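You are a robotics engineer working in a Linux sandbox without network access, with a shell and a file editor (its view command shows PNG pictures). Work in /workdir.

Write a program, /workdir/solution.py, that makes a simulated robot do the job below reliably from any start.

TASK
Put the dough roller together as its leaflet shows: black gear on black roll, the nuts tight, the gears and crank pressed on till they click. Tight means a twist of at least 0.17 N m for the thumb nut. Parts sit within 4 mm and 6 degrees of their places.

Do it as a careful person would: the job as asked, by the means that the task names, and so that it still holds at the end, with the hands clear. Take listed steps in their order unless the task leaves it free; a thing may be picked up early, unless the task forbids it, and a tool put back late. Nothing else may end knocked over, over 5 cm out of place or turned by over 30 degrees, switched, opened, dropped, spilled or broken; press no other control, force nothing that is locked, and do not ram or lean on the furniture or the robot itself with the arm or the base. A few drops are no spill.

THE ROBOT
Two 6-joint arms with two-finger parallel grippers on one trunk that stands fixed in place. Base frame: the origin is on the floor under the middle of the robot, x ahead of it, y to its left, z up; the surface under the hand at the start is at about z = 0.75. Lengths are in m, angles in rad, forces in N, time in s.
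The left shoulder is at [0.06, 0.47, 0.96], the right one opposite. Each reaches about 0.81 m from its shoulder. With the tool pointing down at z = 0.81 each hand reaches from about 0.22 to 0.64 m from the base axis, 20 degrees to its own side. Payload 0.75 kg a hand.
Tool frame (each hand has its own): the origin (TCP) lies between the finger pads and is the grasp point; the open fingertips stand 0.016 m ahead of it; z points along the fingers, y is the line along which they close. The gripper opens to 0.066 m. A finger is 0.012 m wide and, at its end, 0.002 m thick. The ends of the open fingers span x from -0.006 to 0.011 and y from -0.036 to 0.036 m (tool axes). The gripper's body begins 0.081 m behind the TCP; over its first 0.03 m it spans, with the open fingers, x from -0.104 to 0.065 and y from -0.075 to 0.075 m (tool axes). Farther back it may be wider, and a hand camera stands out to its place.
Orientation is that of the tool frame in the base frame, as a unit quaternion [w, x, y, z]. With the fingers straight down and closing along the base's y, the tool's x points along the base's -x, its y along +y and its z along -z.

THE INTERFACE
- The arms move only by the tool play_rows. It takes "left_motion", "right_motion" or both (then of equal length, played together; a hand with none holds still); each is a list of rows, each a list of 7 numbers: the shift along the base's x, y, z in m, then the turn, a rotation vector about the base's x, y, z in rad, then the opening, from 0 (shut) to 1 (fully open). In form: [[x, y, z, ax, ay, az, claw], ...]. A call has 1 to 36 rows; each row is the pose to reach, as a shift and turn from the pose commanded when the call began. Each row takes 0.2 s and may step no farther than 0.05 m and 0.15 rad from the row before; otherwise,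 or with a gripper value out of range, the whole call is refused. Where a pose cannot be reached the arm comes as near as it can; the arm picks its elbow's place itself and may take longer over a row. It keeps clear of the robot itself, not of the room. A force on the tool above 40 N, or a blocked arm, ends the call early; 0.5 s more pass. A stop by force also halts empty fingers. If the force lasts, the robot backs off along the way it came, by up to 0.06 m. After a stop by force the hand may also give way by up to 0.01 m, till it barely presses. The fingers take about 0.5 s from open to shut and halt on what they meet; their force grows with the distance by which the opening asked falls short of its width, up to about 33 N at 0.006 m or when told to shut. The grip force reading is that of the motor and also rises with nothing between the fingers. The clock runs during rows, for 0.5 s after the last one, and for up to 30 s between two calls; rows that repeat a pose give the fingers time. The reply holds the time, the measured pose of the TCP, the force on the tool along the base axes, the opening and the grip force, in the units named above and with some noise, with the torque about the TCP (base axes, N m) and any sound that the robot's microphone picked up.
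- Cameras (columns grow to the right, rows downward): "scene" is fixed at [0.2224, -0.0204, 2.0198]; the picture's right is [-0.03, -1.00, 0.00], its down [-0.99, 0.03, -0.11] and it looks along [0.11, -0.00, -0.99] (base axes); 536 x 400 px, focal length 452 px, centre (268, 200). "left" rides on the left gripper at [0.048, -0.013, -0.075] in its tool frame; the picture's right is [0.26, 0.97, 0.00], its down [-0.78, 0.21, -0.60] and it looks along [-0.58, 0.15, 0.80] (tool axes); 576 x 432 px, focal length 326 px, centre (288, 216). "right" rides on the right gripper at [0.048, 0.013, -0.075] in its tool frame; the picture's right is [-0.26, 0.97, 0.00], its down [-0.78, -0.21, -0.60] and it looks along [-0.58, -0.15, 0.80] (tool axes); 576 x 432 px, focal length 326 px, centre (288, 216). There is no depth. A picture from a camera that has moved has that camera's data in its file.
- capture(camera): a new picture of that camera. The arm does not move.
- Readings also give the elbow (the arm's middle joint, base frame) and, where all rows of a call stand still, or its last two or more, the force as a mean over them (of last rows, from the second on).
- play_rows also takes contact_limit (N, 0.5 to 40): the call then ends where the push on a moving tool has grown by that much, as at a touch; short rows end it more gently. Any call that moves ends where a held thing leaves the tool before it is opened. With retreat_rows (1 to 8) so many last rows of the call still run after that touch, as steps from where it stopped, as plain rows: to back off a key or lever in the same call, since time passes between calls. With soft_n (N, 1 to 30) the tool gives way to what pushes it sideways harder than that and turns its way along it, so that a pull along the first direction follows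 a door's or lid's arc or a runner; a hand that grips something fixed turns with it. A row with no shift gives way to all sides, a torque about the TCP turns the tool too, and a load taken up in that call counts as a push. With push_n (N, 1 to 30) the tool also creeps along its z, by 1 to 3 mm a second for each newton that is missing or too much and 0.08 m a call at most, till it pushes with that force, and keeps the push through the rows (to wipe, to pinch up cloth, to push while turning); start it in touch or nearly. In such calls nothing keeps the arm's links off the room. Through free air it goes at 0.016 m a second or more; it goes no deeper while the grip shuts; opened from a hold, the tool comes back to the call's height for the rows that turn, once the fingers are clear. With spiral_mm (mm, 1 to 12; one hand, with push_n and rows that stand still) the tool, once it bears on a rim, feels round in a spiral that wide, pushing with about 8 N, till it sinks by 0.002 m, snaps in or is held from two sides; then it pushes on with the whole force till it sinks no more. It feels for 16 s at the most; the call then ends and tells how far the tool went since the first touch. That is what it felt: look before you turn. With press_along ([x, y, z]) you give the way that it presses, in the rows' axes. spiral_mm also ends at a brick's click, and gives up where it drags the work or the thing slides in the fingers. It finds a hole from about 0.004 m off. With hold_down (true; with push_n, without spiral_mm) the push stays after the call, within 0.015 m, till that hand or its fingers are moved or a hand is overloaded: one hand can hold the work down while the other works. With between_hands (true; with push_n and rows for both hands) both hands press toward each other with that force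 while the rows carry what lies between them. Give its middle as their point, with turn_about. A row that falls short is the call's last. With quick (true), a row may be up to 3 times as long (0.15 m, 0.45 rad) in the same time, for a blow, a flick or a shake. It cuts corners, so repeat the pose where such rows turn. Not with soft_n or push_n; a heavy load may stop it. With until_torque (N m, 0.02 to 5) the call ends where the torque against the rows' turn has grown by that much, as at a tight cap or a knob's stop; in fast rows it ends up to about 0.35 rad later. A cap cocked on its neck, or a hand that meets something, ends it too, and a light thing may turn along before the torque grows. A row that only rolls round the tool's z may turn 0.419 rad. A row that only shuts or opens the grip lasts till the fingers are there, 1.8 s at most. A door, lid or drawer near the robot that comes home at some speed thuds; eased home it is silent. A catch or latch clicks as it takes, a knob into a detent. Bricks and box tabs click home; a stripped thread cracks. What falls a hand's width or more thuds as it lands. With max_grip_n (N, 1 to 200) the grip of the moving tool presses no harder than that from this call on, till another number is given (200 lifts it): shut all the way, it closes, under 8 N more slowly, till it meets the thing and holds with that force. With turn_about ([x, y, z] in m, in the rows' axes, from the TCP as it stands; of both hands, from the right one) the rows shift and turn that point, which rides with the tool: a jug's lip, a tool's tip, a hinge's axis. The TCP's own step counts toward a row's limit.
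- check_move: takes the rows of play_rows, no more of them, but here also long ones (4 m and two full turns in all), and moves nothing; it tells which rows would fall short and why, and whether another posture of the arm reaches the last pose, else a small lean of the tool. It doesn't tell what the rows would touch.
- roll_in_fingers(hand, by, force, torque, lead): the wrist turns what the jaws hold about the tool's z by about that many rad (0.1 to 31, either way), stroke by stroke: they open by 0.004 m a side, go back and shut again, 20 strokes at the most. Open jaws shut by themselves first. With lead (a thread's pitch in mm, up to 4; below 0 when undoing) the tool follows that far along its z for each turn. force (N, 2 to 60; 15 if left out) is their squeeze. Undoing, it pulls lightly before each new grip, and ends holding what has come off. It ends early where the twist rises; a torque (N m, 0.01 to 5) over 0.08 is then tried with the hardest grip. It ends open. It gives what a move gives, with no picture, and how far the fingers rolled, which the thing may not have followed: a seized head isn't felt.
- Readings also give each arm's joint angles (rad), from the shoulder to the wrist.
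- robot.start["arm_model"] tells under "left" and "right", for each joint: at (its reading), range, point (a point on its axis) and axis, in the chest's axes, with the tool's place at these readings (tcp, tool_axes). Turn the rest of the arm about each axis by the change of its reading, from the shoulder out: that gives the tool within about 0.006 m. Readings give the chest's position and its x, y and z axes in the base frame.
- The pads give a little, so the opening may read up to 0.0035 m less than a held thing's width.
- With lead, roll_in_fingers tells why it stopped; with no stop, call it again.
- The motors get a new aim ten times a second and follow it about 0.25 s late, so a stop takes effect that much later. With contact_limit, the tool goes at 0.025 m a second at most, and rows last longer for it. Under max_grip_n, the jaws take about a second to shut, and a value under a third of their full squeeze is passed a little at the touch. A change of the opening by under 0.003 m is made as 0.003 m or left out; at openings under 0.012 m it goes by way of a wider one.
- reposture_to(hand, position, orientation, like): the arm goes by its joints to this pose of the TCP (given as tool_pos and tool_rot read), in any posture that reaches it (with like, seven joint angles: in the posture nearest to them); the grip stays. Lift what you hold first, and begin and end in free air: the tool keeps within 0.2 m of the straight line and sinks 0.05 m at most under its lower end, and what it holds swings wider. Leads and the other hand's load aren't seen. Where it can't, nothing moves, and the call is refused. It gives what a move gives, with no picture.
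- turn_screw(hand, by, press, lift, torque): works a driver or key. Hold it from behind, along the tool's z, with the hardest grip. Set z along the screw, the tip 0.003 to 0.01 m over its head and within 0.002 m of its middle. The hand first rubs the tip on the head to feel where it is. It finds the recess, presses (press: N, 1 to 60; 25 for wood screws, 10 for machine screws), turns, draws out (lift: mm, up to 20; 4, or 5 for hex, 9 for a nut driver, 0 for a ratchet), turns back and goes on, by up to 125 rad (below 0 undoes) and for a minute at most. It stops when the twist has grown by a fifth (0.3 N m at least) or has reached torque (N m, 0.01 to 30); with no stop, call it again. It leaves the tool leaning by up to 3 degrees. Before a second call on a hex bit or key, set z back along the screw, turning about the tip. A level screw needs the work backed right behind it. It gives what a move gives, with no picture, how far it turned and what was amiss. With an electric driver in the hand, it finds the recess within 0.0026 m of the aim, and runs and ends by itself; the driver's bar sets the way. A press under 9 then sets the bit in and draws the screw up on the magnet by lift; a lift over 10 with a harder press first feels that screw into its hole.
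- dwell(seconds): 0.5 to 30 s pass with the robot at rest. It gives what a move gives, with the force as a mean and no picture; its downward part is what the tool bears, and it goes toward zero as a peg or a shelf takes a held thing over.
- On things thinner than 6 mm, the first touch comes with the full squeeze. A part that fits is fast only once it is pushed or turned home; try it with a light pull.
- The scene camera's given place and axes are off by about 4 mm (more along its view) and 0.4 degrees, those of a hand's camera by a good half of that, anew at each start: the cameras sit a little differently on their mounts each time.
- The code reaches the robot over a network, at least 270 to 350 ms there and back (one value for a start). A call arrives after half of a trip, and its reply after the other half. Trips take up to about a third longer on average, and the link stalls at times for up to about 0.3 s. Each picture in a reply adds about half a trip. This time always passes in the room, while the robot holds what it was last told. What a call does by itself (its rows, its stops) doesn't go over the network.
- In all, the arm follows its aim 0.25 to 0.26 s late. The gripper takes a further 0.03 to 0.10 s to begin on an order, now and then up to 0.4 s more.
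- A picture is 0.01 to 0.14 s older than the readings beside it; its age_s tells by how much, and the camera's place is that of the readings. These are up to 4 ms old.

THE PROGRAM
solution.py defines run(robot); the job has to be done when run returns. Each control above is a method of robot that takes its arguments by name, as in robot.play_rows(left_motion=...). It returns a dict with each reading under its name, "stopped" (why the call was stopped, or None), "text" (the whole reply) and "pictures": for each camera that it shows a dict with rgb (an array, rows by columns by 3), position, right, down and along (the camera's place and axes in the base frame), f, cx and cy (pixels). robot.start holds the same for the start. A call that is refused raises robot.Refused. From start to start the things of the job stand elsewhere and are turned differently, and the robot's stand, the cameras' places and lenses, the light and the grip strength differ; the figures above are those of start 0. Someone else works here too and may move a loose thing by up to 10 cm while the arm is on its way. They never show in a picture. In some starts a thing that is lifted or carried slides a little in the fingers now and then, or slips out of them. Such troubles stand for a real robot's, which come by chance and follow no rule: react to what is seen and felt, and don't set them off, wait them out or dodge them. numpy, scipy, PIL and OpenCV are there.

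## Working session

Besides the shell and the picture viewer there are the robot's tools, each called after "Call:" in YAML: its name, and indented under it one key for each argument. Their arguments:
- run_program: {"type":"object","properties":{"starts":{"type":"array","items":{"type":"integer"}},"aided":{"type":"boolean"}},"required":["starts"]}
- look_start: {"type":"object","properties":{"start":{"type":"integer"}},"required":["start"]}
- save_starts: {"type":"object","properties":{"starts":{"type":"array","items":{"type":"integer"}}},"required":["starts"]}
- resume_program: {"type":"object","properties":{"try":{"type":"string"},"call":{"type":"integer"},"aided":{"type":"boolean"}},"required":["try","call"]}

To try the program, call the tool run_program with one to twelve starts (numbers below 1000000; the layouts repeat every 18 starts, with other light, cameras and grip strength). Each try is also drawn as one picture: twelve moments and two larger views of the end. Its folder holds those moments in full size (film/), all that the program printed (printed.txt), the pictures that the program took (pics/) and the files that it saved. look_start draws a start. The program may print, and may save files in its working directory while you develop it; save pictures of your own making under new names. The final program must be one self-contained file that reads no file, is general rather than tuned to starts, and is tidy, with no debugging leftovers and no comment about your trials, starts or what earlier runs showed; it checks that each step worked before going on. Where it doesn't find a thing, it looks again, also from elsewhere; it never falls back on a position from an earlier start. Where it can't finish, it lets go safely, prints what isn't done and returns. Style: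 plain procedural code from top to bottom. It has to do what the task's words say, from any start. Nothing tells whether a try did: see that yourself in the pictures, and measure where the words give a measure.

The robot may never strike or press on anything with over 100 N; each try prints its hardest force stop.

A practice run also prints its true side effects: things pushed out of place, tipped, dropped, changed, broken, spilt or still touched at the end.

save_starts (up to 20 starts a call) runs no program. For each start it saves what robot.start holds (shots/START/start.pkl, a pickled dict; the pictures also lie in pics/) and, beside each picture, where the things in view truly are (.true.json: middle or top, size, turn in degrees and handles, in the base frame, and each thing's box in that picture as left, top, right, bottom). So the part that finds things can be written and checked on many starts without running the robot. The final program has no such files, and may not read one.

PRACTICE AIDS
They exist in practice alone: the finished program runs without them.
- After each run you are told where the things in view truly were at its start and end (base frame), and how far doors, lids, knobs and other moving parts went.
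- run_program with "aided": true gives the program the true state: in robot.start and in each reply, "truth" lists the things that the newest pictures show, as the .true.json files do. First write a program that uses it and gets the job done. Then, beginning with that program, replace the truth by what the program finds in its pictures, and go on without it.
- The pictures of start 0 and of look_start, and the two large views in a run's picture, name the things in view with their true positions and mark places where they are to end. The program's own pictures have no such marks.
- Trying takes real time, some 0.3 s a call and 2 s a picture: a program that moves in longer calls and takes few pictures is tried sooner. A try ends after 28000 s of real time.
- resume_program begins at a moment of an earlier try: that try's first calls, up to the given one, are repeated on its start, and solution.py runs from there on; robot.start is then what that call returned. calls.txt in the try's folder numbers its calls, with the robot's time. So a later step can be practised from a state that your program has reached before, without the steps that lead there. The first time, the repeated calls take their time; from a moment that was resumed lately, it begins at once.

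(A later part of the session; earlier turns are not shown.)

```bash
cd /workdir && cat src/50_finding.py src/75_handling.py
```

```text
# ---------------------------------------------------------------- finding things on the table

SURE = 0.6
CELL = 0.003
MAP = np.stack(np.meshgrid(np.arange(0.2, 1.0, CELL), np.arange(-0.8, 0.65, CELL), [0.765], indexing='ij'), -1)[:, :, 0].astype(np.float32)


def things_named(*names):
    return [thing for thing in THINGS if thing['shape']['name'] in names]


def loose_things():
    return [thing for thing in THINGS if thing['state'] == 'loose']


def all_but(thing):
    return [other for other in THINGS if other is not thing]


def middle_of(thing):
    return apply(thing['T'], thing['shape']['middle'])


def lying_at(point, yaw):
    return poses(np.r_[point[:2], TABLE_Z], turns(2, yaw))


def floor_under(points):
    """The height of the table, a board or the frame's base under each point."""
    height = np.full(np.shape(points)[:-1], TABLE_Z)
    for thing in things_named('rack board', 'gear board', 'frame'):
        corner = thing['shape']['solids'][0].max((0, 1))
        height[np.all(np.abs(apply(inv(thing['T']), points)[..., :2]) < corner[:2], -1)] = TABLE_Z + corner[2]
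    return height


def upright_turn(up):
    """The turn that brings this direction of a shape upward."""
    axis = np.cross(up, EZ)
    return turn(unit(axis + 1e-9 * EX) * np.arctan2(norm(axis), up @ EZ))


def resting_turns(shape):
    """All the ways in which a loose thing may be turned."""
    ups = []
    for rest in shape['rests']:
        for tilt in np.radians((0,) + shape['tilts']):
            for a in np.linspace(0, 2 * np.pi, 1 if tilt == 0 else 8, endpoint=False):
                up = upright_turn(rest).T @ (np.sin(tilt) * np.cos(a), np.sin(tilt) * np.sin(a), np.cos(tilt))
                axis = shape['round_about']
                gaps = [norm(up - u) if axis is None else abs(np.arccos(up @ axis * 0.9999) - np.arccos(u @ axis * 0.9999)) for u in ups]
                gaps += [norm(up * (-1, -1, 1) - u) for u in ups if shape['twofold']]
                if min(gaps, default=1) > 0.7 * np.radians(shape['tilts'][0]):
                    ups.append(up)
    yaws = turns(2, np.radians(np.arange(0, 360, shape['yaw_step'])))
    return np.concatenate([yaws @ upright_turn(up) for up in ups])


def resting_poses(shape, turned, eye, spot, floor):
    """The shape turned in these ways, resting on the floor, with its middle on the line from the eye to the spot."""
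    heights = floor - ((shape['corners'] - shape['middle']) @ turned[:, 2].T).min(0)
    middles = eye + (spot - eye) * ((heights - eye[2]) / (spot[2] - eye[2]))[:, None]
    return poses(middles - turned @ shape['middle'], turned)


def lies_flat(shape, T):
    along = None if shape['round_about'] is None else T[2, :3] @ shape['round_about']
    return np.max(shape['rests'] @ T[2, :3]) > 0.99999 or (along is not None and abs(along) < 0.002)


def settled(shape, T):
    """The pose put right by what is known of lying things: they touch what they lie on, and mostly lie flat."""
    rest = shape['rests'][np.argmax(shape['rests'] @ T[2, :3])]
    if shape['round_about'] is not None and abs(T[2, :3] @ shape['round_about']) < 0.7:
        rest = unit(T[2, :3] * (1 - shape['round_about']))
    points = np.vstack([shape['corners'], shape['edge']])
    if rest @ T[2, :3] > np.cos(0.09) and np.ptp(floor_under(apply(T, points))) == 0:
        T = nudged(T, np.r_[0, 0, 0, np.cross(T[:3, :3] @ rest, EZ)], apply(T, shape['middle']))
    points = apply(T, points)
    height = (points[:, 2] - floor_under(points)).min()
    return shifted(T, -height * EZ) if -0.005 < height < 0.003 else T


def unexplained(view, colour, known):
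    """Where the picture shows this colour (for steel: sharp edges) outside the things already known."""
    image, free = view['image'], without_leaflet(view)['free']
    if colour in ('steel', 'white'):
        slope = np.hypot(cv2.Sobel(image, cv2.CV_32F, 1, 0), cv2.Sobel(image, cv2.CV_32F, 0, 1)).mean(2) / 8
        share = cv2.dilate(edge_strength(slope / 2), np.ones((3, 3))) * cv2.dilate(colour_share(view, image, 'steel'), np.ones((3, 3)))
    else:
        share = colour_share(view, image, colour)
    for thing in known:
        for k, solid in enumerate(thing['shape']['solids']):
            corners = apply(thing['T'], solid)
            if thing['shape']['tint'] != 'wood':
                paint_over(view, free, corners.reshape(-1, 3), 3)
            elif colour in ('steel', 'white'):
                for side in range(4):
                    paint_over(view, free, (corners if k else corners[:, [side - 1, side]]).reshape(-1, 3), 3)
    return share, free


def clues(views, shape, count, known, margin):
    """The spots on the table that look most like this kind of thing."""
    total, weight = 0, 0.02
    for view in views:
        share, free = unexplained(view, shape['tint'], known)
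        uv, depth = project(view, MAP)
        rays = view['T'][:3, 3] - MAP
        sharpness = (pixels(free, uv) > 200) * (depth > 0.02) * np.minimum(MM * view['f'] / norm(rays), 1) * unit(rays)[..., 2] ** 4
        total, weight = total + sharpness * pixels(share, uv), weight + sharpness
    in_reach = np.min([norm(MAP - arm['shoulder']) for arm in ARMS.values()], 0) < 0.9
    evidence = (total / weight * on_table(MAP, margin) * in_reach).astype(np.float32)
    evidence = cv2.GaussianBlur(evidence, (0, 0), min(0.45 * shape['radius'], 0.05) / CELL)
    spots = []
    for _ in range(count):
        peak = np.unravel_index(evidence.argmax(), evidence.shape)
        if evidence[peak] > 0.04:
            spots.append(MAP[peak].astype(float))
            evidence[norm(MAP - MAP[peak]) < 0.9 * shape['radius'] + 0.005] = 0
    return spots


def on_table(points, margin):
    x, y = points[..., 0] - TABLE['near'], points[..., 1] - TABLE['right']
    return (x > margin) & (x < TABLE['depth'] - margin) & (y > margin) & (y < TABLE['length'] - margin)


def best_views(views, spot, radius, count):
    """The views that show a spot best, each from another side than the ones before it."""
    around = spot + radius * np.c_[circle(0.8, sides=8), np.full(8, 0.2)]
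    rays = [view['T'][:3, 3] - spot for view in views]
    merits = np.array([unblocked(view, around, things_named('frame', 'leaflet', 'cover')).mean() ** 2 * view['f'] / norm(ray) * unit(ray)[2]
                       for view, ray in zip(views, rays)])
    chosen = []
    while len(chosen) < count and merits.max(initial=0) > 20:
        k = merits.argmax()
        chosen.append(views[k])
        merits *= np.clip(norm(unit(rays) - unit(rays[k])) / 0.4, 0.3, 1)
        merits[k] = 0
    return chosen


def judge(views, shape, found, others):
    """Adds to a fit how well edges and colour bear it out."""
    shares = found['counts'] / max(found['counts'].sum(), 1)
    inside, beside = shares @ [colour_fit(view, shape, seen, others) for view, seen in zip(views, found['seen'])]
    colour = 0.4 + 0.6 * inside - 0.1 * beside if shape['tint'] == 'steel' else inside - 0.5 * beside
    found['quality'] = (shares @ found['edges']) * (0.5 + 0.5 * colour) * min(1, found['counts'].sum() / 30)
    return found


def quality_of(found):
    return found['quality']


def rack_places(name):
    """Where on the boards this kind of thing is kept."""
    places = {'drive roll': [('rack board', (-26.3, -125.6, 29), 0)], 'idler roll': [('rack board', (-26.3, -63.6, 29), 0)],
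              'white gear': [('gear board', (69, -5, 25), 0)], 'black gear': [('gear board', (129, -5, 25), 0)]}
    slots = [('rack board', (0, y, 8), yaw) for y in (35.2, 120.2) for yaw in (0, np.pi)] * (name in ('guard', 'chute'))
    return [things_named(board)[0]['T'] @ pose(np.array(place) * MM, turn(yaw * EZ)) for board, place, yaw in places.get(name, slots)]


def without_leaflet(view):
    """A copy of a view with the leaflet blanked out, as its drawings look much like parts."""
    free = view['free'].copy()
    for thing in things_named('leaflet'):
        corners = thing['shape']['corners']
        paint_over(view, free, apply(thing['T'], corners + 0.01 * np.sign(corners - thing['shape']['middle'])), 2)
    return dict(view, free=free)


def examine(views, shape, spot, reach, others, likely=()):
    """The pose near a spot in which this kind of thing fits the views best. Of poses that fit alike, the one that explains more
    edges is taken, or the one that is turned like a likely pose. Over the frame a thing may lie high up."""
    views = best_views([without_leaflet(view) for view in views], spot, shape['radius'], 4)
    if not views:
        return dict(quality=0)
    if 'turned' not in shape:
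        shape['turned'] = resting_turns(shape)
    floor, likely = floor_under(spot[None])[0], list(likely) + rack_places(shape['name'])
    lifts = [0] + [0.055] * int(floor > BOARD_Z + 0.001)
    guesses = [T for T in likely if norm((apply(T, shape['middle']) - spot)[:2]) < 0.05]
    for view, count in zip(views, (4, 3)):
        eye = view['T'][:3, 3]
        for level in floor + np.array(lifts):
            for _, T in scan(view, shape, resting_poses(shape, shape['turned'], eye, spot, level), reach, count):
                guesses.append(resting_poses(shape, T[None, :3, :3], eye, apply(T, shape['middle']), level)[0])

    def refined(T, views, reaches):
        found = judge(views, shape, fit(views, shape, T, belief([0.01] * 3 + [0.25] * 3), reaches, others, 1.5), others)
        corners = apply(found['T'], shape['corners'])
        height = (corners[:, 2] - floor_under(corners)).min()
        skin = apply(found['T'], shape['skin'][::5])
        shared = [np.mean(depth_outside(other['shape'], apply(inv(other['T']), skin)) < 0.001) for other in others
                  if 'board' not in other['shape']['name'] and other['shape']['name'] != 'frame' and norm(middle_of(other) - spot) < 0.1]
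        found['quality'] *= np.interp(height, (-0.012, -0.005, 0.012 + 2 * lifts[-1], 0.04 + 2 * lifts[-1]), (0.6, 1, 1, 0.7))
        found['quality'] *= np.interp(max(shared, default=0), (0.15, 0.4), (1, 0.4))
        found['quality'] *= np.interp(room_gap(corners + 0.05 * EZ).min(), (-0.03, -0.018), (0.4, 1))
        found['quality'] *= np.interp(max(in_sight(view, skin).mean() for view in views), (0.3, 0.7), (0.5, 1))
        familiar = sum(norm(difference(aligned(shape, found['T'], T), T)[3:]) < 0.5 for T in likely)
        return dict(found, merit=found['quality'] * np.sqrt(found['counts'].sum()) * (1 + 0.04 * familiar))
    fits = []
    for found in sorted([refined(T, views[:3], (9, 6, 4, 3)) for T in guesses], key=lambda found: -found['merit']):
        fits += [found] * all(mismatch(shape, found['T'], other['T']) > 0.002 for other in fits)
    return dict(max([refined(found['T'], views, (5, 4, 3, 2)) for found in fits[:3]], key=lambda found: found['merit']), views=views)


def find(views, name, wanted=1, others=THINGS):
    """The best places for so many things of a kind."""
    shape, fits = KINDS[name], []
    racked = [apply(T, shape['middle']) for T in rack_places(name)[::2]]
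    for spot in racked + clues(views, shape, wanted + 4, others, 0.022 if shape['tint'] == 'steel' else 0.006):
        if sum(found['quality'] > SURE for found in fits) >= wanted:
            break
        reach = 0.008 + 0.4 * shape['radius']
        found = examine(views, shape, spot, reach, others)
        if 0.25 < found['quality'] < SURE:
            found = max(found, examine(views, shape, apply(found['T'], shape['middle']), reach, others), key=quality_of)
        twins = [f for f in fits if found['quality'] > 0 and norm(apply(f['T'], shape['middle']) - apply(found['T'], shape['middle'])) < 0.015]
        if found['quality'] > max([f['quality'] for f in twins], default=0):
            fits = [f for f in fits if all(f is not twin for twin in twins)] + [found]
    return sorted(fits, key=quality_of, reverse=True)[:wanted]


def find_table(views):
    """The table's near edge and its right end, where the wall is: the lines across which the pictures change most."""
    def line_score(points, across):
        total, count = 0, 1
        for view in views:
            a, b = (pixels(view['image'], project(view, points + s * across)[0]).astype(np.float32) for s in (-1, 1))
            seen = in_sight(view, points - across) & in_sight(view, points + across) & (norm(points - view['T'][:3, 3]) < (0.7 if view['arm'] else 3))
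            total, count = total + np.sum(seen * edge_strength(norm(a - b) / 5), 1), count + seen.sum(1)
        return total / (count + 20)
    xs, ys = np.arange(0.2, 0.42, MM), np.arange(-0.8, -0.55, MM)
    near = line_score(np.stack(np.broadcast_arrays(xs[:, None], np.linspace(-0.58, 0.4, 100), TABLE_Z), -1), 0.002 * EX)
    TABLE['near'] = xs[cv2.blur(near, (1, 3)).argmax()]
    ends = np.stack(np.broadcast_arrays(TABLE['near'] + np.linspace(0.02, 0.7, 70), ys[:, None], TABLE_Z), -1)
    right = line_score(ends, 0.002 * EY) + line_score(ends + TABLE['length'] * EY, 0.002 * EY)
    TABLE['right'] = ys[cv2.blur(right, (1, 3)).argmax()]


def find_landmark(scene, name, spot, reach, yaws):
    """Finds a big thing that stands flat on the table, near a spot of the scene picture."""
    shape = KINDS[name]
    guesses = lying_at(spot, np.radians(np.arange(-90 - yaws, -89 + yaws, shape['yaw_step'])))
    fits = []
    for _, T in scan(scene, shape, guesses, reach, 3):
        T = resting_poses(shape, T[None, :3, :3], scene['T'][:3, 3], apply(T, shape['middle']), TABLE_Z)[0]
        T = lying_at(T[:3, 3], np.arctan2(T[1, 0], T[0, 0]))
        fits.append(judge([scene], shape, fit([scene], shape, T, belief(LYING_FLAT), (7, 5, 3, 2), doubt=3), ()))
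    found = max(fits, key=quality_of)
    THINGS.append(dict(shape=shape, T=found['T'], state='fixed', quality=found['quality']))
    return THINGS[-1]


# ---------------------------------------------------------------- picking up and putting down

def sight(thing):
    """Looks once more at a part that the hand is about to take. Returns its pose as this hand sees it from here."""
    shape, views, others = thing['shape'], thing['views'], all_but(thing)
    if thing.get('started') and shape['name'] == 'tray':
        return frame_seen(views[-1]) @ inv(frame_pose()) @ thing['T']
    lean = 0.004 if lies_flat(shape, thing['T']) else 0.05
    found = fit(views, shape, thing['T'], belief([0.004] * 3 + [lean, lean, 0.1]), (10, 7, 5, 3, 2), others, 1.8)
    last = judge(views[-1:], shape, dict(counts=found['counts'][-1:], edges=found['edges'][-1:], seen=found['seen'][-1:]), others)
    note('  sight', round(last['quality'], 2), found['counts'][-1], difference(found['seen'][-1], thing['T'])[:3] * 1000)  #dev
    snap('sight', views[-1:], shape, found['seen'][-1:])  #dev
    if last['quality'] < 0.3 or mismatch(shape, found['seen'][-1], thing['T']) > 0.012:
        raise Setback(f"the {shape['name']} is not where it was")
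    return aligned(shape, found['seen'][-1], thing['T'])


def grip(arm, grasp):
    """Shuts the fingers and checks that they have met something as wide as the grasp."""
    set_fingers(arm, 0, 2)
    note('  grip', round(arm['width'] * 1000, 1), 'of', round(grasp['width'] * 1000, 1))  #dev
    return max(grasp['width'] - 0.005, 0.3 * grasp['width']) < arm['width'] < grasp['width'] + 0.004


def let_go(arm, opening):
    """Eases the arm, opens the fingers and draws the hand back."""
    thing, arm['held'] = arm['held'], None
    if thing:
        thing.update(T=tool_of(arm) @ thing['in hand'], state='loose', views=[])
    follow(arm, arm['q'], hold=0)
    set_fingers(arm, opening, 2)
    tools = np.array([backed(tool_of(arm), share * STAND_OFF) for share in (1, 0.7, 0.4, 0.2)])
    rooms = np.where(np.isfinite(postures(arm, tools)).any((1, 2)), hand_room(tools, opening, obstacles()), -1)
    glide(arm, tools[np.minimum(rooms, 0.003).argmax()], 0.008)


def approach(thing, hold):
    """Brings the open hand round a part, steered by its camera. Returns the part's pose as the hand last saw it."""
    arm, grasp, shape = hold['arm'], hold['grasp'], thing['shape']
    on_part, T = inv(thing['T']) @ hold['tool'], thing['T']
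    park(other_arm(arm))
    arm['claw'] = grasp['opening'] / OPEN
    travel(arm, straight(arm, backed(hold['tool'], STAND_OFF), 0.02, hold['q'])[-1])
    near = 0.004 + min(0.02, np.max(TIP - apply(inv(on_part), shape['corners'])[:, 2]))
    for distance in (near + 0.004, near):
        thing['views'] = thing['views'][-3:] + [look(arm['hand'])]
        T = sight(thing)
        tool = T @ on_part
        if distance > near:
            glide(arm, backed(tool, distance))
        else:
            line_up(arm, backed(tool, distance), tool[:3, 3], tool[:3, 2], 0.02, max(0.0005, (grasp['opening'] - grasp['width']) / 12))
    low = room_gap(apply(hold['tool'], hand_points(grasp['opening'])[:8])).min() < 0.0012
    glide(arm, shifted(tool, -0.004 * EZ * low), 0.005, None if low else 0.0012)
    note('  at grasp', difference(tool_of(arm), tool)[:3] * 1000, 'low' * int(low))  #dev
    return T


def centred(tool, T, grasp):
    """The part's pose in tool axes once the shutting fingers have squared it between them."""
    in_hand = inv(tool) @ T
    planned = inv(grasp['tools'][0])
    point, axis = apply(in_hand, grasp['point']), in_hand[:3, :3] @ planned[1, :3]
    return nudged(in_hand, np.r_[-point[1] * EY, np.cross(axis, EY)], point)


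def has_lost(arm):
    return arm['width'] < max(arm['held']['gripped'] - 0.0045, 0.4 * arm['held']['gripped'])


def check_grip(arm):
    """Notices if the fingers have lost what they held."""
    thing = arm['held']
    if thing and has_lost(arm):
        T = tool_of(arm) @ thing['in hand']
        corners = apply(T, thing['shape']['corners'])
        thing.update(state='loose', started=False, views=[], T=shifted(T, -EZ * (corners[:, 2] - floor_under(corners)).min()))
        thing.pop('way', None)
        thing['grasp']['cost'] += 1
        arm['held'] = None
        raise Setback(f"the {thing['shape']['name']} has slipped out of the fingers")


def is_blinded(arm):
    """A held tray or chute fills the picture of the hand's camera with bare metal."""
    return arm['held']['shape']['name'] in ('tray', 'chute')


def see_held(arm, view):
    """Finds the held part's pose in the fingers. It is taken to lie as it was gripped unless the picture clearly says otherwise;
    the bigger the change, the clearer it has to be, and a big one leaves the pose in doubt."""
    check_grip(arm)
    thing, tool = arm['held'], tool_pose(arm, view['joints'][arm['hand']])
    if is_blinded(arm):
        thing['T'] = tool @ thing['in hand']
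        return
    shape, expected, pad = thing['shape'], tool @ thing['as gripped'], apply(tool, (0, 0, 0.01))
    L, others = lever(expected[:3, 3], pad), all_but(thing)

    def fitted(slide, spin, spreads, reaches):
        guess = nudged(expected, np.r_[tool[:3, [0, 2]] @ slide, spin * tool[:3, 1]], pad)
        return judge([view], shape, fit([view], shape, guess, L.T @ belief(spreads, tool[:3, :3]) @ L, reaches, others, 0.05), others)

    def merit(slid):
        return slid['quality'] - min(8 * mismatch(shape, slid['T'], found['T']), 0.12)
    found = fitted((0, 0), 0, [0.001, 0.0003, 0.001, 0.005, 0.006, 0.005], (9, 6, 4, 3, 2))
    poor = int(found['quality'] < 0.9 * thing.get('held quality', 0.62))
    fits = [fitted((0, 0), spin, [0.002, 0.0004, 0.002, 0.04, 0.06, 0.03], (16, 11, 7, 4, 3, 2)) for spin in [0] + [0.1, -0.1, 0.25, -0.25] * poor]
    fits += [fitted(slide, 0, [0.003, 0.0004, 0.003, 0.01, 0.02, 0.01], (14, 10, 7, 4, 3, 2)) for slide in list(circle(0.006, sides=6)) * poor]
    slid = max(fits, key=merit)
    note('  held', round(found['quality'], 2), round(slid['quality'], 2), found['counts'], len(fits), *[difference(inv(tool) @ aligned(shape, f['T'], expected), thing['as gripped']) * [1000, 1000, 1000, 57, 57, 57] for f in (found, slid)], round(arm['width'] * 1000, 1))  #dev
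    if merit(slid) > max(found['quality'] + 0.03, 0.27):
        if mismatch(shape, slid['T'], found['T']) > 0.003:
            thing.update({'correction': np.eye(4), 'in doubt': True})
            note('  SLID', round(mismatch(shape, slid['T'], found['T']) * 1000, 1))  #dev
        found = slid
        thing['as gripped'] = inv(tool) @ aligned(shape, slid['T'], expected)
    snap('held', [view], shape, found['seen'], others)  #dev
    if found['quality'] > 0.25:
        thing['in hand'] = inv(tool) @ aligned(shape, found['T'], expected) @ thing['correction']
        thing['held quality'] = max(found['quality'], thing.get('held quality', 0.62) - 0.03)
    thing['T'] = tool @ thing['in hand']


def pick(thing, hold):
    arm, grasp = hold['arm'], hold['grasp']
    twin = inv(thing['T']) @ hold['T']
    T = approach(thing, hold) @ twin
    tool = tool_of(arm)
    if not grip(arm, grasp):
        grasp['cost'] += 0.5
        let_go(arm, grasp['opening'])
        raise Setback(f"the fingers missed the {thing['shape']['name']}")
    thing.pop('held quality', None)
    thing.update({'state': 'held', 'gripped': arm['width'], 'grasp': grasp, 'correction': np.eye(4), 'in doubt': False})
    thing.setdefault('first place', hold['T'])
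    thing['in hand'] = thing['as gripped'] = centred(tool, T, grasp)
    arm['held'] = thing
    glide(arm, shifted(tool_of(arm), -way_out(thing)), 0.006)
    thing.pop('way', None)
    see_held(arm, look(arm['hand']))


def tool_for(arm, T):
    return T @ inv(arm['held']['in hand'])


def carry_to(arm, T, like):
    """Carries the held part through free air to a pose and looks at it there."""
    travel(arm, nearest_posture(arm, tool_for(arm, T), like))
    view = look(arm['hand'])
    see_held(arm, view)
    return view


def set_down(arm, hold):
    """Stands the held part on the table."""
    thing = arm['held']
    thing.pop('way', None)
    carry_to(arm, shifted(hold['T'], 0.035 * EZ), hold['q'])
    glide(arm, tool_for(arm, shifted(hold['T'], 0.004 * EZ)), 0.008)
    for depth in (0.003, 0.006):
        goal = tool_for(arm, shifted(hold['T'], -depth * EZ))
        follow(arm, straight(arm, goal, 0.002))
        note('  down', depth, difference(tool_of(arm), goal)[:3] * 1000)  #dev
        if tool_of(arm)[2, 3] - goal[2, 3] > 0.002:
            break
    let_go(arm, thing['grasp']['opening'])
    thing['T'] = settled(thing['shape'], thing['T'])


def put_down(arm):
    """Frees the hand: stands the part on a free spot, puts a roll back on its rack or, failing all else, lays the part down as it hangs."""
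    thing, cloud, h = arm['held'], obstacles(), HANDS.index(arm['hand'])
    shape = thing['shape']
    grasps = [dict(thing['grasp'], tools=twins_of(shape) @ inv(thing['in hand']))]
    hanging = unit(np.vstack([-EZ, np.c_[circle(0.6, sides=4), -np.ones(4)]]) @ thing['in hand'][:3, :3])
    for ups in (None, shape['rests'], hanging):
        on_rack = 'roll' in shape['name'] and ups is None
        where = site(thing['first place'], -0.045 * EZ, grasps) if on_rack else staging(shape, grasps, cloud, ups=ups)
        for _ in range(3):
            hold = None
            while not hold and where['least'][:, h].min(initial=np.inf) < np.inf:
                hold = settle(where, where['least'][:, h, 0].argmin(), h, 0, grasps, cloud)
            if not hold:
                break
            try:
                return set_down(arm, hold)
            except Setback as setback:
                note('  not put down', setback)  #dev
                if not arm['held']:
                    return
                where['least'][norm(where['places'][:, :3, 3] - hold['T'][:3, 3]) < 0.03] = np.inf
```

```bash
cd /workdir && cat src/70_grasps.py src/72_planning.py && sed -n 1,20p src/80_fitting.py
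```

```text
# ---------------------------------------------------------------- how the parts are held and where they go

def pinch(point, axis, width, bites=(7,), cost=0.0, slack=6, pad=2.5, towards=None, spins=range(0, 360, 15), firm=True):
    """Two facing spots on a part, in mm. bites: how far the fingertips may reach past them; slack: the room beside each open finger;
    spins: by how many degrees about the axis the fingers may point away from the direction towards; firm: fit for mounting."""
    axis = unit(axis)
    z = np.cross(EX if abs(axis[0]) < 0.9 else EY, axis) if towards is None else towards
    return dict(point=np.array(point) * MM, axis=axis, width=width * MM, bites=np.array(bites) * MM, cost=cost, pad=pad * MM, firm=firm,
                opening=np.clip(width + 2 * slack, 13, 66) * MM, turns=np.c_[np.cross(axis, z), axis, z] @ turns(1, np.radians(spins)))


def across_x(degrees):
    return np.array([0, np.cos(np.radians(degrees)), np.sin(np.radians(degrees))])


ROLL_PINCHES = [pinch((x, 0, 0), EY, 30, (7, 4), abs(x) / 12, 4) for x in (3, -12, 18)]
GEAR_PINCHES = [pinch((20.3, 0, 0), EY, 20.7, (5, 3), 0, 4), pinch((6, 0, 0), EY, 34, (6,), 1.5, 4), pinch((12.1, 0, 0), EX, 24.2, (7,), 2)]
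PINCHES = {
    'frame': [pinch((x, y, 82), EY, 24.8, (8,)) for x in (-70.1, 70.1) for y in (-42.6, 42.6)] + [pinch((x, 0, 58), EX, 15.8, (8,), 0.3) for x in (-70.1, 70.1)],
    'tray': [pinch((x, 60.5, 12), across_x(-5), 4.2, (7, 4), abs(x) / 30, 5) for x in (0, -12, 12, -28, 28)]
            + [pinch((45.5, y, 12), across_x(-5)[[1, 0, 2]], 4.2, (7, 4), abs(y) / 30, 5) for y in (0, -30, 30)],
    'block': [pinch((0, 0, 18), EX, 23, (9, 5)), pinch((0, 22, 9), EX, 23, (6,), 1.2), pinch((0, 0, 13), EZ, 26, (7,), 0.5), pinch((0, 25, 13), EZ, 26, (7,), 1.2)]
             + [pinch((x, 0, 22), EY, 59.2, (4, 2), 1.2) for x in (0, 2)],
    'drive roll': ROLL_PINCHES,
    'idler roll': ROLL_PINCHES,
    'bar': [pinch((0, 0, 15), EX, 12, (4.8, 2.5)), pinch((0, 0, 16), EY, 40, (5, 3), 0.5), pinch((3, 0, 18), EY, 40, (5, 3), 0.7), pinch((0, 0, 10), EZ, 20, (5,), 0.8), pinch((0, 32, 4), EX, 16, (3,), 1.5)],
    'nut': [pinch((0, 0, 11), EY, 24, (7, 4), 0, 5, 0), pinch((0, 0, 8.5), EZ, 17, (6,), 0.8)],
    'white gear': GEAR_PINCHES,
    'black gear': GEAR_PINCHES,
    'cover': [pinch((1, 0, 108), EY, 11.4, (8, 4), 0.6), pinch((1, 0, 108), EX, 20, (8, 4))]
             + [pinch((-7, y, z), EY, 2.5, (6,), 1.5) for y in (-37.75, 37.75) for z in (4, 50)] + [pinch((0, y, 60), EX, 31.4, (8,), 1.5) for y in (-36, 36)]
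             + [pinch((14, y, 55), EY, width, (6,), 1.2, 3) for y, width in ((-31.15, 15.7), (15.4, 47.2))],
    'crank': [pinch((15.5, 0, 0), across_x(a), 19.8, (6, 4), 0, 5) for a in range(0, 180, 15)]
             + [pinch((x, 0, -52), across_x(a), 19.2, (6,), 1.5, 5) for a in range(0, 180, 45) for x in (22, 42)] + [pinch((7.25, 0, -26), EX, 4.5, (4,), 1.5)],
    'guard': [pinch((x, 12, 54), EY, 27.9, (9,), abs(x) / 40) for x in (0, -30, 30)] + [pinch((x, 0, 36), EY, 3.8, (8,), 1) for x in (-42, 42)]
             + [pinch((x, 15, 54), EZ, 4, (5, 2), 0.5 + abs(x) / 60, 4) for x in (0, -44, 44)]
             + [pinch((x, y, z), across_x(a), width, (0, -1.2), cost + abs(x) / 30 + abs(spin) / 6, 4, 2.5, across_x(a - 90), [spin], spin == 0)
                for x in (0, -20, 20) for spin in (-15, 0, 15) for y, z, a, width, cost in ((7.35, 27.65, 78, 58, 1.5), (11.5, 27.4, 70, 60.8, 1))]
             + [pinch((x, 18.3, 54), EZ, 4, (0,), 3, 4, 3.2, EY, (38, -38), False) for x in (49.3, -49.3)],
    'chute': [pinch((x, y, 54.2 + 0.522 * (y + 25.2)), EX, 2.5, (4.5, 2.5), abs(y) / 40) for x in (-51.45, 51.45) for y in (-15, 3, 21)]
             + [pinch((x, 0, 12), EY, 3.6, (7,), 1 + abs(x) / 60) for x in (0, -45, 45)]
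             + [pinch((0, y, 44.2 + 0.522 * (y + 25.2)), across_x(117.6), 2.7, (7,), 0.5) for y in (-17, 23)]}


def twins_of(shape):
    """The turns that leave a shape looking the same."""
    if shape['round_about'] is not None:
        return poses(np.zeros(3), turns(int(shape['round_about'].argmax()), np.radians(np.arange(0, 360, 15))))
    return poses(np.zeros(3), turns(2, np.radians([0, 180] if shape['twofold'] else [0])))


def grasps_of(shape):
    """All grasps in which the gripper fits round a shape; 'tools' holds the tool's pose in the shape's axes for each twin."""
    if 'grasps' not in shape:
        shape['grasps'], points, known = [], np.vstack([shape['edge'], shape['skin'][::2]]), set()
        for spot in PINCHES[shape['name']]:
            for R in np.vstack([spot['turns'], spot['turns'] * (-1, -1, 1)]):
                for rank, bite in enumerate(spot['bites']):
                    tools = twins_of(shape) @ pose(spot['point'] - R @ (spot['pad'], 0, TIP - bite), R)
                    keys = {tuple(np.round(tool.ravel() * 2000 + 0.123)) for tool in tools}
                    if not keys & known:
                        known |= keys
                        held = apply(inv(tools[0]), points)
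                        if hand_gap(held, spot['width']).min() > -0.0007 and hand_gap(np.vstack([held, held[::3] + 0.015 * EZ]), spot['opening']).min() > 0.0012:
                            shape['grasps'].append(dict(spot, tools=tools, cost=spot['cost'] + 0.3 * rank))
    return shape['grasps']


def seat(name, place, entry, way=-EZ):
    """A part's place in the frame's axes, the way it goes in and how far before its place it first meets something (mm)."""
    return dict(name=name, T=pose(np.array(place) * MM), entry=entry * MM, way=way, thing=None, done=False, checks=0)


STEPS = ([seat('tray', (0, 0, 11.5), 77)] + [seat('block', (x, 0, 66), 26) for x in (-70.1, 70.1)]
         + [seat('idler roll', (0, 15.5, 84), 20), seat('drive roll', (0, -15.5, 84), 20)] + [seat('bar', (x, 0, 92), 22) for x in (-70.1, 70.1)]
         + [seat('nut', (x, y, 100), 14) for x, y in ((70.1, 44.1), (-70.1, -44.1), (-70.1, 44.1), (70.1, -44.1))]
         + [seat('black gear', (87, 15.5, 84), 22.5, -EX), seat('white gear', (87, -15.5, 84), 50.5, -EX), seat('cover', (98.6, 0, 11.5), 106),
            seat('crank', (117, -15.5, 84), 20.5, -EX), seat('guard', (0, -46.1, 60.5), 27.5), seat('chute', (0, 46.1, 60.5), 27.5)])
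PRESSED = ('black gear', 'white gear', 'crank')
FASTENED = PRESSED + ('nut',)


def frame_pose():
    return things_named('frame')[0]['T']


# ---------------------------------------------------------------- planning who carries a part, and by way of where

HANDS = ('left', 'right')
STAND_OFF = 0.045
HOP_COST = 3.0
STANDS = {'drive roll': (), 'idler roll': (), 'white gear': (EX, -EX, EZ), 'black gear': (EX, -EX, EZ), 'block': (EZ, EX, EY), 'nut': (EZ, EX),
          'bar': (EZ, EX), 'cover': (EZ, EX, -EX), 'guard': KINDS['guard']['rests'][:1], 'chute': KINDS['chute']['rests'][:2]}
# An overturned part is set down askew, with one of these directions up, and falls from there into a pose in which it stands.
TOPPLES = {'guard': unit([(0.35, -0.25, 0.9), (-0.35, -0.25, 0.9), (0, -0.87, -0.5)]), 'bar': unit([(0.77, 0, -0.64)])}


def backed(tool, distance):
    return shifted(tool, -distance * tool[:3, 2])


def posture_cost(q):
    """Postures are poor with the elbow stretched, the wrist straight or a joint near its end."""
    ends = np.minimum(q - LOW, HIGH - q)[..., 3:].min(-1)
    cost = (12 * np.maximum(0.9 - q[..., 2], 0) ** 2 + 10 * np.maximum(0.6 - np.abs(q[..., 4]), 0) ** 2 + 20 * np.maximum(0.35 - ends, 0) ** 2
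            + 100 * np.maximum(q[..., 1] - HIGH[1] + 0.12, 0) ** 2 + 0.3 * (np.abs(q[..., 3]) > 1.9))
    return np.where((q[..., 2] > 0.45) & (np.abs(q[..., 4]) > 0.22) & (ends > 0.1), cost, np.inf)


def lean_cost(tools, way):
    return 0.8 * (1 - tools[..., :3, 2] @ unit(way))


def stance(arm, tool, grasp, way, cloud, stand_off=STAND_OFF, caution=1):
    """The cost and posture of holding a part that comes or leaves along the way, with room for the open hand to come and go."""
    tools = np.array([tool, backed(tool, stand_off / 3), backed(tool, stand_off), shifted(tool, -way / 2), shifted(tool, -way)])
    gap = hand_room(tools[:1], grasp['opening'], cloud, 0.006)[0]
    if gap < 0.0008:
        return np.inf, None
    qs = postures(arm, tools)
    costs = np.where(np.abs(qs - qs[0]).max((0, 2)) < 0.8, posture_cost(qs[0]), np.inf)
    costs[~((qs[..., 2] > 0.38) & (qs[..., 4] * np.sign(qs[0, :, 4]) > 0.15)).all(0)] = np.inf
    for k in np.argsort(costs):
        if costs[k] < np.inf and arm_room(arm, qs[:, k], True).min() > 0.008:
            gap = min(gap, hand_room(tools[1:3], grasp['opening'], cloud, 0.006).min(), hand_room(tools[[0, 3, 4]], grasp['width'], cloud, 0.006).min())
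            if gap > 0.0008:
                return lean_cost(tool, way) + caution * (costs[k] + 0.08 * max(5 - gap / MM, 0) ** 2), qs[0, k]
    return np.inf, None


def site(places, way, grasps, extra=0.0, caution=1):
    """Some poses of a part, with a first, hopeful cost for each hand, grasp and twin. With caution, awkward holds cost more."""
    places, tools = np.reshape(places, (-1, 4, 4)), np.array([grasp['tools'] for grasp in grasps])
    costs = np.full((len(places), 2) + tools.shape[:2], np.inf, np.float32)
    corners = np.c_[hand_points(0.013)[[0, 1, 2, 3, 4, 5, 6, 7] + list(range(48, 84))], np.ones(44)]
    for k, T in enumerate(places):
        placed = T @ tools
        fits = (placed[..., 2, :] @ corners.T).min(-1) > TABLE_Z - 0.003
        for h, hand in enumerate(HANDS):
            near = fits & (norm(placed[..., :3, :] @ (0, 0, -0.2, 1) - ARMS[hand]['shoulder']) < 0.603)
            if near.any():
                costs[k, h][near] = caution * posture_cost(postures(ARMS[hand], placed[near])).min(1) + lean_cost(placed[near], way)
    extra = np.zeros(len(places)) + extra
    costs += extra[:, None, None, None]
    return dict(places=places, way=way, extra=extra, costs=costs, least=costs.min(3), known={}, stand_off=STAND_OFF, caution=caution, surcharge=0)


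def free_spots(radius, cloud, keep_out):
    """Flat, free spots for a thing of this size: some near each arm and some that both may reach. Also how tight each is."""
    cells = MAP[::3, ::3].reshape(-1, 3).astype(float)
    ring = cells[:, None] + np.c_[circle(radius + 0.004, sides=8), np.zeros(8)]
    floors = floor_under(ring)
    cells[:, 2] = floors[:, 0]
    freedom = np.minimum(cKDTree(np.vstack([cloud, keep_out])[:, :2]).query(cells[:, :2])[0] - radius, room_gap(cells + 0.1 * EZ) - radius)
    good = (np.ptp(floors, axis=1) == 0) & (cells[:, 2] < BOARD_Z + 0.001) & on_table(cells, radius + 0.012) & (freedom > 0.006)
    good &= room_gap(ring + 0.02 * EZ).min(1) > 0.004
    cells, tightness = cells[good], np.maximum(1 - freedom[good] / 0.05, 0)
    left, right = (norm(cells - ARMS[hand]['shoulder'] * (1, 1, 0) - cells * EZ) for hand in HANDS)
    chosen = []
    for distance, count in ((np.abs(left - 0.45), 3), (np.abs(right - 0.45), 3), (np.maximum(left, right), 4), (left + right + np.maximum(left - 0.57, 0) * 3, 2),
                            (left + right + np.maximum(right - 0.57, 0) * 3, 2)):
        merits = -distance - 0.08 * tightness ** 2
        for _ in range(count if len(cells) else 0):
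            for k in chosen:
                merits[norm(cells - cells[k]) < 0.05] = -np.inf
            chosen += [merits.argmax()] * int(merits.max() > -np.inf)
    return cells[chosen], tightness[chosen]


def staging(shape, grasps, cloud, keep_out=np.zeros((0, 3)), ups=None):
    """Poses in which a part may be put down for a while: those in which it stands firmly, or with the given directions up."""
    places, extra = [], []
    for up in STANDS.get(shape['name'], shape['rests']) if ups is None else ups:
        corners = (shape['corners'] - shape['middle']) @ upright_turn(up).T
        turning = shape['round_about'] is None or abs(up @ shape['round_about']) < 0.9
        yaws = turns(2, np.radians(np.arange(0, 180 if shape['twofold'] and up[2] > 0.9 else 360, 30 if turning else 360)))
        for spot, tightness in zip(*free_spots(norm(corners[:, :2]).max(), cloud, keep_out)):
            for R in yaws @ upright_turn(up):
                places.append(pose(spot - corners[:, 2].min() * EZ - R @ shape['middle'], R))
                extra.append(0.3 * tightness)
    return site(places, -0.04 * EZ, grasps, np.array(extra), 3)


def settle(where, k, h, g, grasps, cloud):
    """Checks the best twin of a hopeful entry in full. Returns the cost, the tool's pose and the posture once it has stood the check."""
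    twin = where['costs'][k, h, g].argmin()
    if (k, h, g, twin) in where['known']:
        return where['known'][k, h, g, twin]
    tool = where['places'][k] @ grasps[g]['tools'][twin]
    cost, q = stance(ARMS[HANDS[h]], tool, grasps[g], where['way'], nearby(cloud, tool[None, :3, 3], 0.27), where['stand_off'], where['caution'])
    where['known'][k, h, g, twin] = dict(tool=tool, q=q, T=tool @ inv(grasps[g]['tools'][0]), arm=ARMS[HANDS[h]], grasp=grasps[g], place=k)
    where['costs'][k, h, g, twin] = cost + where['extra'][k]
    where['least'][k, h, g] = where['costs'][k, h, g].min()
    return None


def cheapest_way(start, between, goal, grasps, cloud):
    """The cheapest chain of holds from the start to the goal, through up to three places between. Returns its cost and its holds."""
    own = np.array([grasp['cost'] for grasp in grasps], np.float32)
    for _ in range(3000):
        onward, resting = [goal['least'].min(0, initial=np.inf) + goal['surcharge'] + own], []
        for _ in range(3 if between and len(between['places']) else 0):
            resting.append((between['least'] + onward[-1]).min((1, 2)))
            onward.append((between['least'] + resting[-1][:, None, None]).min(0) + own + HOP_COST)
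        totals = start['least'].min(0) + np.array(onward)
        hops, h, g = np.unravel_index(totals.argmin(), totals.shape)
        if totals.min() == np.inf:
            break
        entries = [(start, start['least'][:, h, g].argmin(), h, g)]
        for level in range(hops - 1, -1, -1):
            k = (between['least'][:, h, g] + resting[level]).argmin()
            entries.append((between, k, h, g))
            h, g = np.unravel_index((between['least'][k] + onward[level]).argmin(), onward[level].shape)
            entries.append((between, k, h, g))
        entries.append((goal, goal['least'][:, h, g].argmin(), h, g))
        holds = [settle(*entry, grasps, cloud) for entry in entries]
        if all(holds):
            return totals.min(), holds
    return np.inf, None


def is_along_stud(grasp):
    return grasp['tools'][0][2, 2] < -0.99


def seat_site(thing, steps, grasps):
    """Some seats for one kind of part as a goal. The crank may go on turned about its shaft.
    A nut that is held askew can only be set on its stud, to be taken anew from above."""
    step, places = steps[0], frame_pose() @ np.array([step['T'] for step in steps])
    way = frame_pose()[:3, :3] @ step['way']
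    if step['name'] == 'crank':
        angles = np.radians(np.arange(-120, 121, 15))
        return site(places @ poses(np.zeros(3), turns(0, angles)), way * (step['entry'] + 0.015), grasps, 0.5 * np.abs(angles))
    goal = site(places, way * (step['entry'] + 0.015), grasps)
    goal['surcharge'] = np.where([grasp['firm'] for grasp in grasps], 0, np.inf)
    if step['name'] == 'guard':
        goal['stand_off'] = 0.2 * STAND_OFF
    if step['name'] == 'nut':
        goal['surcharge'] = np.where([is_along_stud(grasp) for grasp in grasps], 0, np.inf if thing.get('started') else HOP_COST - 0.5)
    return goal


def plan(thing, steps, ignored=()):
    """The first carry toward one of some seats: the holds at its start and end, and the step if the end is that step's seat."""
    grasps, cloud = grasps_of(thing['shape']), obstacles(thing, *ignored)
    start, goal = site(thing['T'], way_out(thing), grasps), seat_site(thing, steps, grasps)
    cost, holds = cheapest_way(start, None, goal, grasps, cloud)
    if cost > HOP_COST + 1.5 and not thing.get('started'):
        cost, holds = cheapest_way(start, staging(thing['shape'], grasps, cloud), goal, grasps, cloud)
    if not holds:
        return dict(cost=np.inf)
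    return dict(cost=cost, start=holds[0], end=holds[1], step=steps[holds[1]['place'] % len(steps)] if len(holds) == 2 else None)


def way_out(thing):
    """The way along which a part came to where it is: back along it the part comes free. A started part is only eased."""
    way = thing.get('way', -0.045 * EZ)
    return unit(way) * (1e-4 if thing['shape']['name'] in FASTENED else 0.011) if thing.get('started') else way


# ---------------------------------------------------------------- putting parts into their seats

GIVE = np.array([6.4, 3.5, 2.2, 14, 7.4, 75]) * 1e-3
NUT_TWIST = 0.3
WRIST_END = 2.7


def move_frame(T):
    """The frame has been shifted, and with it all that is mounted on it."""
    frame = things_named('frame')[0]
    shift = lying_at(T[:3, 3], np.arctan2(T[1, 0], T[0, 0])) @ inv(lying_at(frame['T'][:3, 3], np.arctan2(frame['T'][1, 0], frame['T'][0, 0])))
    for thing in [frame] + [step['thing'] for step in STEPS if step['thing']]:
        thing['T'] = shift @ thing['T']


def fit_frame(views, others=()):
    """The frame in some views: where it is believed to be or, if that fits clearly better, shifted."""
    frame = things_named('frame')[0]
```

```bash
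cd /workdir && grep -n "GIVE" src/*.py && cat dev/sim.py && cat dev/ed.py && cat src/55_clearance.py | sed -n 1,80p
```

```text
src/80_fitting.py:5:GIVE = np.array([6.4, 3.5, 2.2, 14, 7.4, 75]) * 1e-3
src/80_fitting.py:155:    aims = resting_aim(arm, qs) + 0.9 * ways * friction_band(arm, centre) + GIVE * ((4 * way + 0.6 * np.cross(way, ring)) @ J[:3])
src/80_fitting.py:156:    play({arm['hand']: np.vstack([aims, resting_aim(arm, qs[-1]) + GIVE * (4 * way @ J[:3])])})
src/80_fitting.py:234:        play({arm['hand']: aims + GIVE * (way @ jacobian(arm, arm['q'], T[:3, 3] - way * left)[:3]) * force})
# offline dry run of the top level with mocked motion: sim.py starts...
exec(open('dev/y3.py').read().split('\nif __name__')[0])
NOW=dict(calls=0);OUT=[]
def keep(**k): pass
def state(): return None
def inspect(t): pass
def pin(h): return [p['point'] is h['grasp']['point'] for p in PINCHES[h['nm']]].index(True)
def lean(h): return f"{np.degrees(np.arccos(min(1,-h['tool'][2,2]))):.0f}"
def pick(t,h):
    h['nm']=t['shape']['name'];OUT.append(f"{h['nm'][:5]}.{h['arm']['hand'][0]}{pin(h)}:{lean(h)}");h['arm']['held']=t;t['grasp']=h['grasp'];t.pop('way',None)
def set_down(arm,h):
    t=arm['held'];arm['held']=None;t['T']=h['T'];OUT[-1]+=f">{lean(h)}v"
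def mount(arm,h,step):
    t=arm['held'];arm['held']=None;t['T']=h['T'];OUT[-1]+=f">{lean(h)}";step['thing']=t
    if step['name']=='nut' and not is_along_stud(h['grasp']): t['started']=True;t['T']=shifted(t['T'],0.0057*EZ);t['way']=-0.029*EZ;OUT[-1]+='s'
    else: step['done']=True;t['state']='fixed';t['started']=False
def push_free(t):
    t0=time.time();b=best_stroke(t);d=difference(b['track'][-1],t['T'])
    OUT.append(f"PUSH({t['shape']['name']} {(d[:2]*1000).round()} {d[5]*57:.0f}deg dbt{b['doubt']:.1f} {time.time()-t0:.0f}s)");t['T']=flatten(t['shape'],b['track'][-1])
def flatten(sh,T):
    c=apply(T,sh['corners'])
    if np.ptp(floor_under(c))==0:
        r=sh['rests'][np.argmax(sh['rests']@T[2,:3])];T=nudged(T,np.r_[0,0,0,np.cross(T[:3,:3]@r,EZ)],apply(T,sh['middle']));c=apply(T,sh['corners']);T=shifted(T,-EZ*(c[:,2]-floor_under(c)).min())
    return settled(sh,T)
def drag(holds,place): move_frame(place);OUT.append('FRAME')
def refit_frame(): pass
def recover(): pass
def note(*a):
    if a[0]=='SETBACK': OUT.append(f'!!{a[1]}')
    if a[0]=='PLAN' and a[2]>7: OUT.append(f'${a[2]}')
def take_stock(*a): pass
def look_round(*a): return []
def dry(s,names=None):
    enter_state(ready(s,'surveyed'));OUT.clear();t0=time.time()
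    for st in STEPS: st['thing']=None;st['done']=False
    for a in ARMS.values(): a['held']=None
    for t in THINGS: t.pop('setbacks',None)
    keep_trying(bring_frame_near, lambda: norm(working_place()[:3, 3] - frame_pose()[:3, 3]) < 0.009, 12)
    for name in dict.fromkeys(step['name'] for step in STEPS):
        steps=[st for st in STEPS if st['name']==name]
        if names is None or name in names:
            if not keep_trying(lambda: work_on([st for st in steps if not st['done']]), lambda: all(st['done'] for st in steps), 7+3*len(steps)): OUT.append('GIVEN UP')
        for st in steps:
            for t in [t for t in things_named(name) if t['state']=='loose'][:int(not st['done'])]: t['T']=frame_pose()@st['T'];t['state']='fixed';st['thing']=t;st['done']=True
    print(s,f'({time.time()-t0:.0f}s)',' '.join(OUT),flush=True)
if __name__=='__main__':
    names=[a for a in sys.argv[1:] if not a.isdigit()] or None
    for s in [int(a) for a in sys.argv[1:] if a.isdigit()]: dry(s,names)
def sub(f,a,b,n=1):
    p='/workdir/'+(f if '/' in f else [x for x in __import__('glob').glob('src/'+f+'_*.py',root_dir='/workdir')][0]);s=open(p).read()
    assert s.count(a)>=1,('missing',f,a[:60]);assert n==0 or s.count(a)==n,('count',s.count(a),f,a[:60])
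    open(p,'w').write(s.replace(a,b))
def fn(f,name,new):
    import re
    p='/workdir/'+(f if '/' in f else [x for x in __import__('glob').glob('src/'+f+'_*.py',root_dir='/workdir')][0]);s=open(p).read()
    m=re.search(r'^def '+name+r'\(.*?\n(?=\n\n\S|\Z)',s,re.S|re.M);assert m,name
    open(p,'w').write(s[:m.start()]+(new.strip('\n')+'\n' if new.strip() else '')+s[m.end()+(0 if new.strip() else 2):])


# ---------------------------------------------------------------- keeping clear of things

TIP = 0.0166
OPEN = 0.066
# A finger's section at some places along the tool's z: z, x from, x to, y from, y to (y counted from half the opening).
FINGER = np.array([(-81, -21, 21, 3, 24), (-58.1, -21, 21, 3, 24), (-58, -32, 28, 6, 30), (-45, -32, 28, 6, 30),
                   (-30, -20.9, 16.9, 5.4, 24.3), (16.6, -1.7, 8.1, 0, 1.64)]) * MM
BODY = np.array([[(-42, -75, -110), (25, 75, -81)], [(25, -36, -110), (66, 36, -72)], [(-104, -35, -152), (40, 35, -98)],
                 [(-34, -34, -215), (34, 34, -110)]]) * MM


def hand_points(width):
    """Points on the fingers (the first 48) and on the gripper's body, in tool axes."""
    fingers = [(x, s * (y + width / 2), row[0]) for row in FINGER[::-1] for s in (1, -1) for x in row[1:3] for y in row[3:]]
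    shares = np.indices((3, 3, 2)).reshape(3, -1).T / (2, 2, 1)
    return np.vstack([fingers] + [low + shares * (high - low) for low, high in BODY])


def hand_gap(points, width):
    """About how far each point (tool axes) lies from the gripper. The body counts as a little bigger than it is."""
    x, y, z = points[..., 0], np.abs(points[..., 1]) - width / 2, points[..., 2]
    x0, x1, y0, y1 = (np.interp(z, FINGER[:, 0], FINGER[:, k]) for k in range(1, 5))
    gap = np.maximum.reduce([0.93 * (x0 - x), 0.97 * (x - x1), y0 - y, 0.9 * (y - y1), z - TIP, FINGER[0, 0] - z])
    for low, high in BODY:
        gap = np.minimum(gap, np.maximum(low - points, points - high).max(-1) - 0.003)
    return gap


def room_gap(points):
    """How far points lie from the table, the boards, the wall, the leaflet and the robot's own platform."""
    gap = np.minimum.reduce([points[..., 2] - floor_under(points), points[..., 1] - TABLE['right'] - 0.002,
                             np.maximum(points[..., 0] - 0.182, points[..., 2] - 0.845)])
    for thing in things_named('leaflet'):
        gap = np.minimum(gap, depth_outside(thing['shape'], apply(inv(thing['T']), points).reshape(-1, 3)).reshape(gap.shape) - 0.012)
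    return gap


def cloud_of(shape):
    """Points about 3 mm apart on a shape, without the flat top of a board."""
    if 'cloud' not in shape:
        points = np.vstack([shape['edge'], shape['skin']])
        points = points[points[:, 2] > {'rack board': 8.1 * MM, 'gear board': 8.1 * MM, 'frame': 11.6 * MM}.get(shape['name'], -1)]
        shape['cloud'] = points[np.unique(np.floor(points / 0.003), axis=0, return_index=True)[1]]
    return shape['cloud']


def obstacles(*ignored):
    """Points on all things that stand or lie on the table."""
    return np.vstack([np.zeros((1, 3))] + [apply(thing['T'], cloud_of(thing['shape'])) for thing in THINGS if thing['state'] != 'held'
                                           and thing['shape']['name'] != 'leaflet' and all(thing is not other for other in ignored)])


def other_arm(arm):
    return ARMS['left' if arm['hand'] == 'right' else 'right']


def nearby(cloud, points, margin):
    return cloud[np.all((cloud > points.min(0) - margin) & (cloud < points.max(0) + margin), 1)]


def hand_room(tools, width, cloud, enough=0.03):
    """The least gap between the gripper and the things round it, at each tool pose. The fingertips may come closest."""
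    placed = hand_points(width) @ np.swapaxes(tools[:, :3, :3], 1, 2) + tools[:, None, :3, 3]
    gaps = (room_gap(placed) + np.r_[[0.003] * 8, [0] * 40, [-0.004] * 72]).min(1)
    for k in range(len(tools) if len(cloud) else 0):
        gaps[k] = min(gaps[k], hand_gap(apply(inv(tools[k]), nearby(cloud, placed[k], enough)), width).min(initial=enough))
    return gaps


def arm_room(arm, qs, alone=False):
    """The least gap between the arm's links and the room or the robot itself, at each posture."""
    balls, radii = arm_balls(arm, qs + joint_error(arm, qs))
    gaps = (room_gap(balls[:, 3:14]) - radii[3:14]).min(1)
    own = np.maximum(norm(balls[:, 13:, :2] - arm['shoulder'][:2]) - 0.11, balls[:, 13:, 2] - 1.02) - radii[13:]
    gaps = np.minimum(gaps, own.min(1))
    if not alone:
        other = other_arm(arm)
        theirs = arm_balls(other, other['q'] + joint_error(other, other['q']))[0]
```

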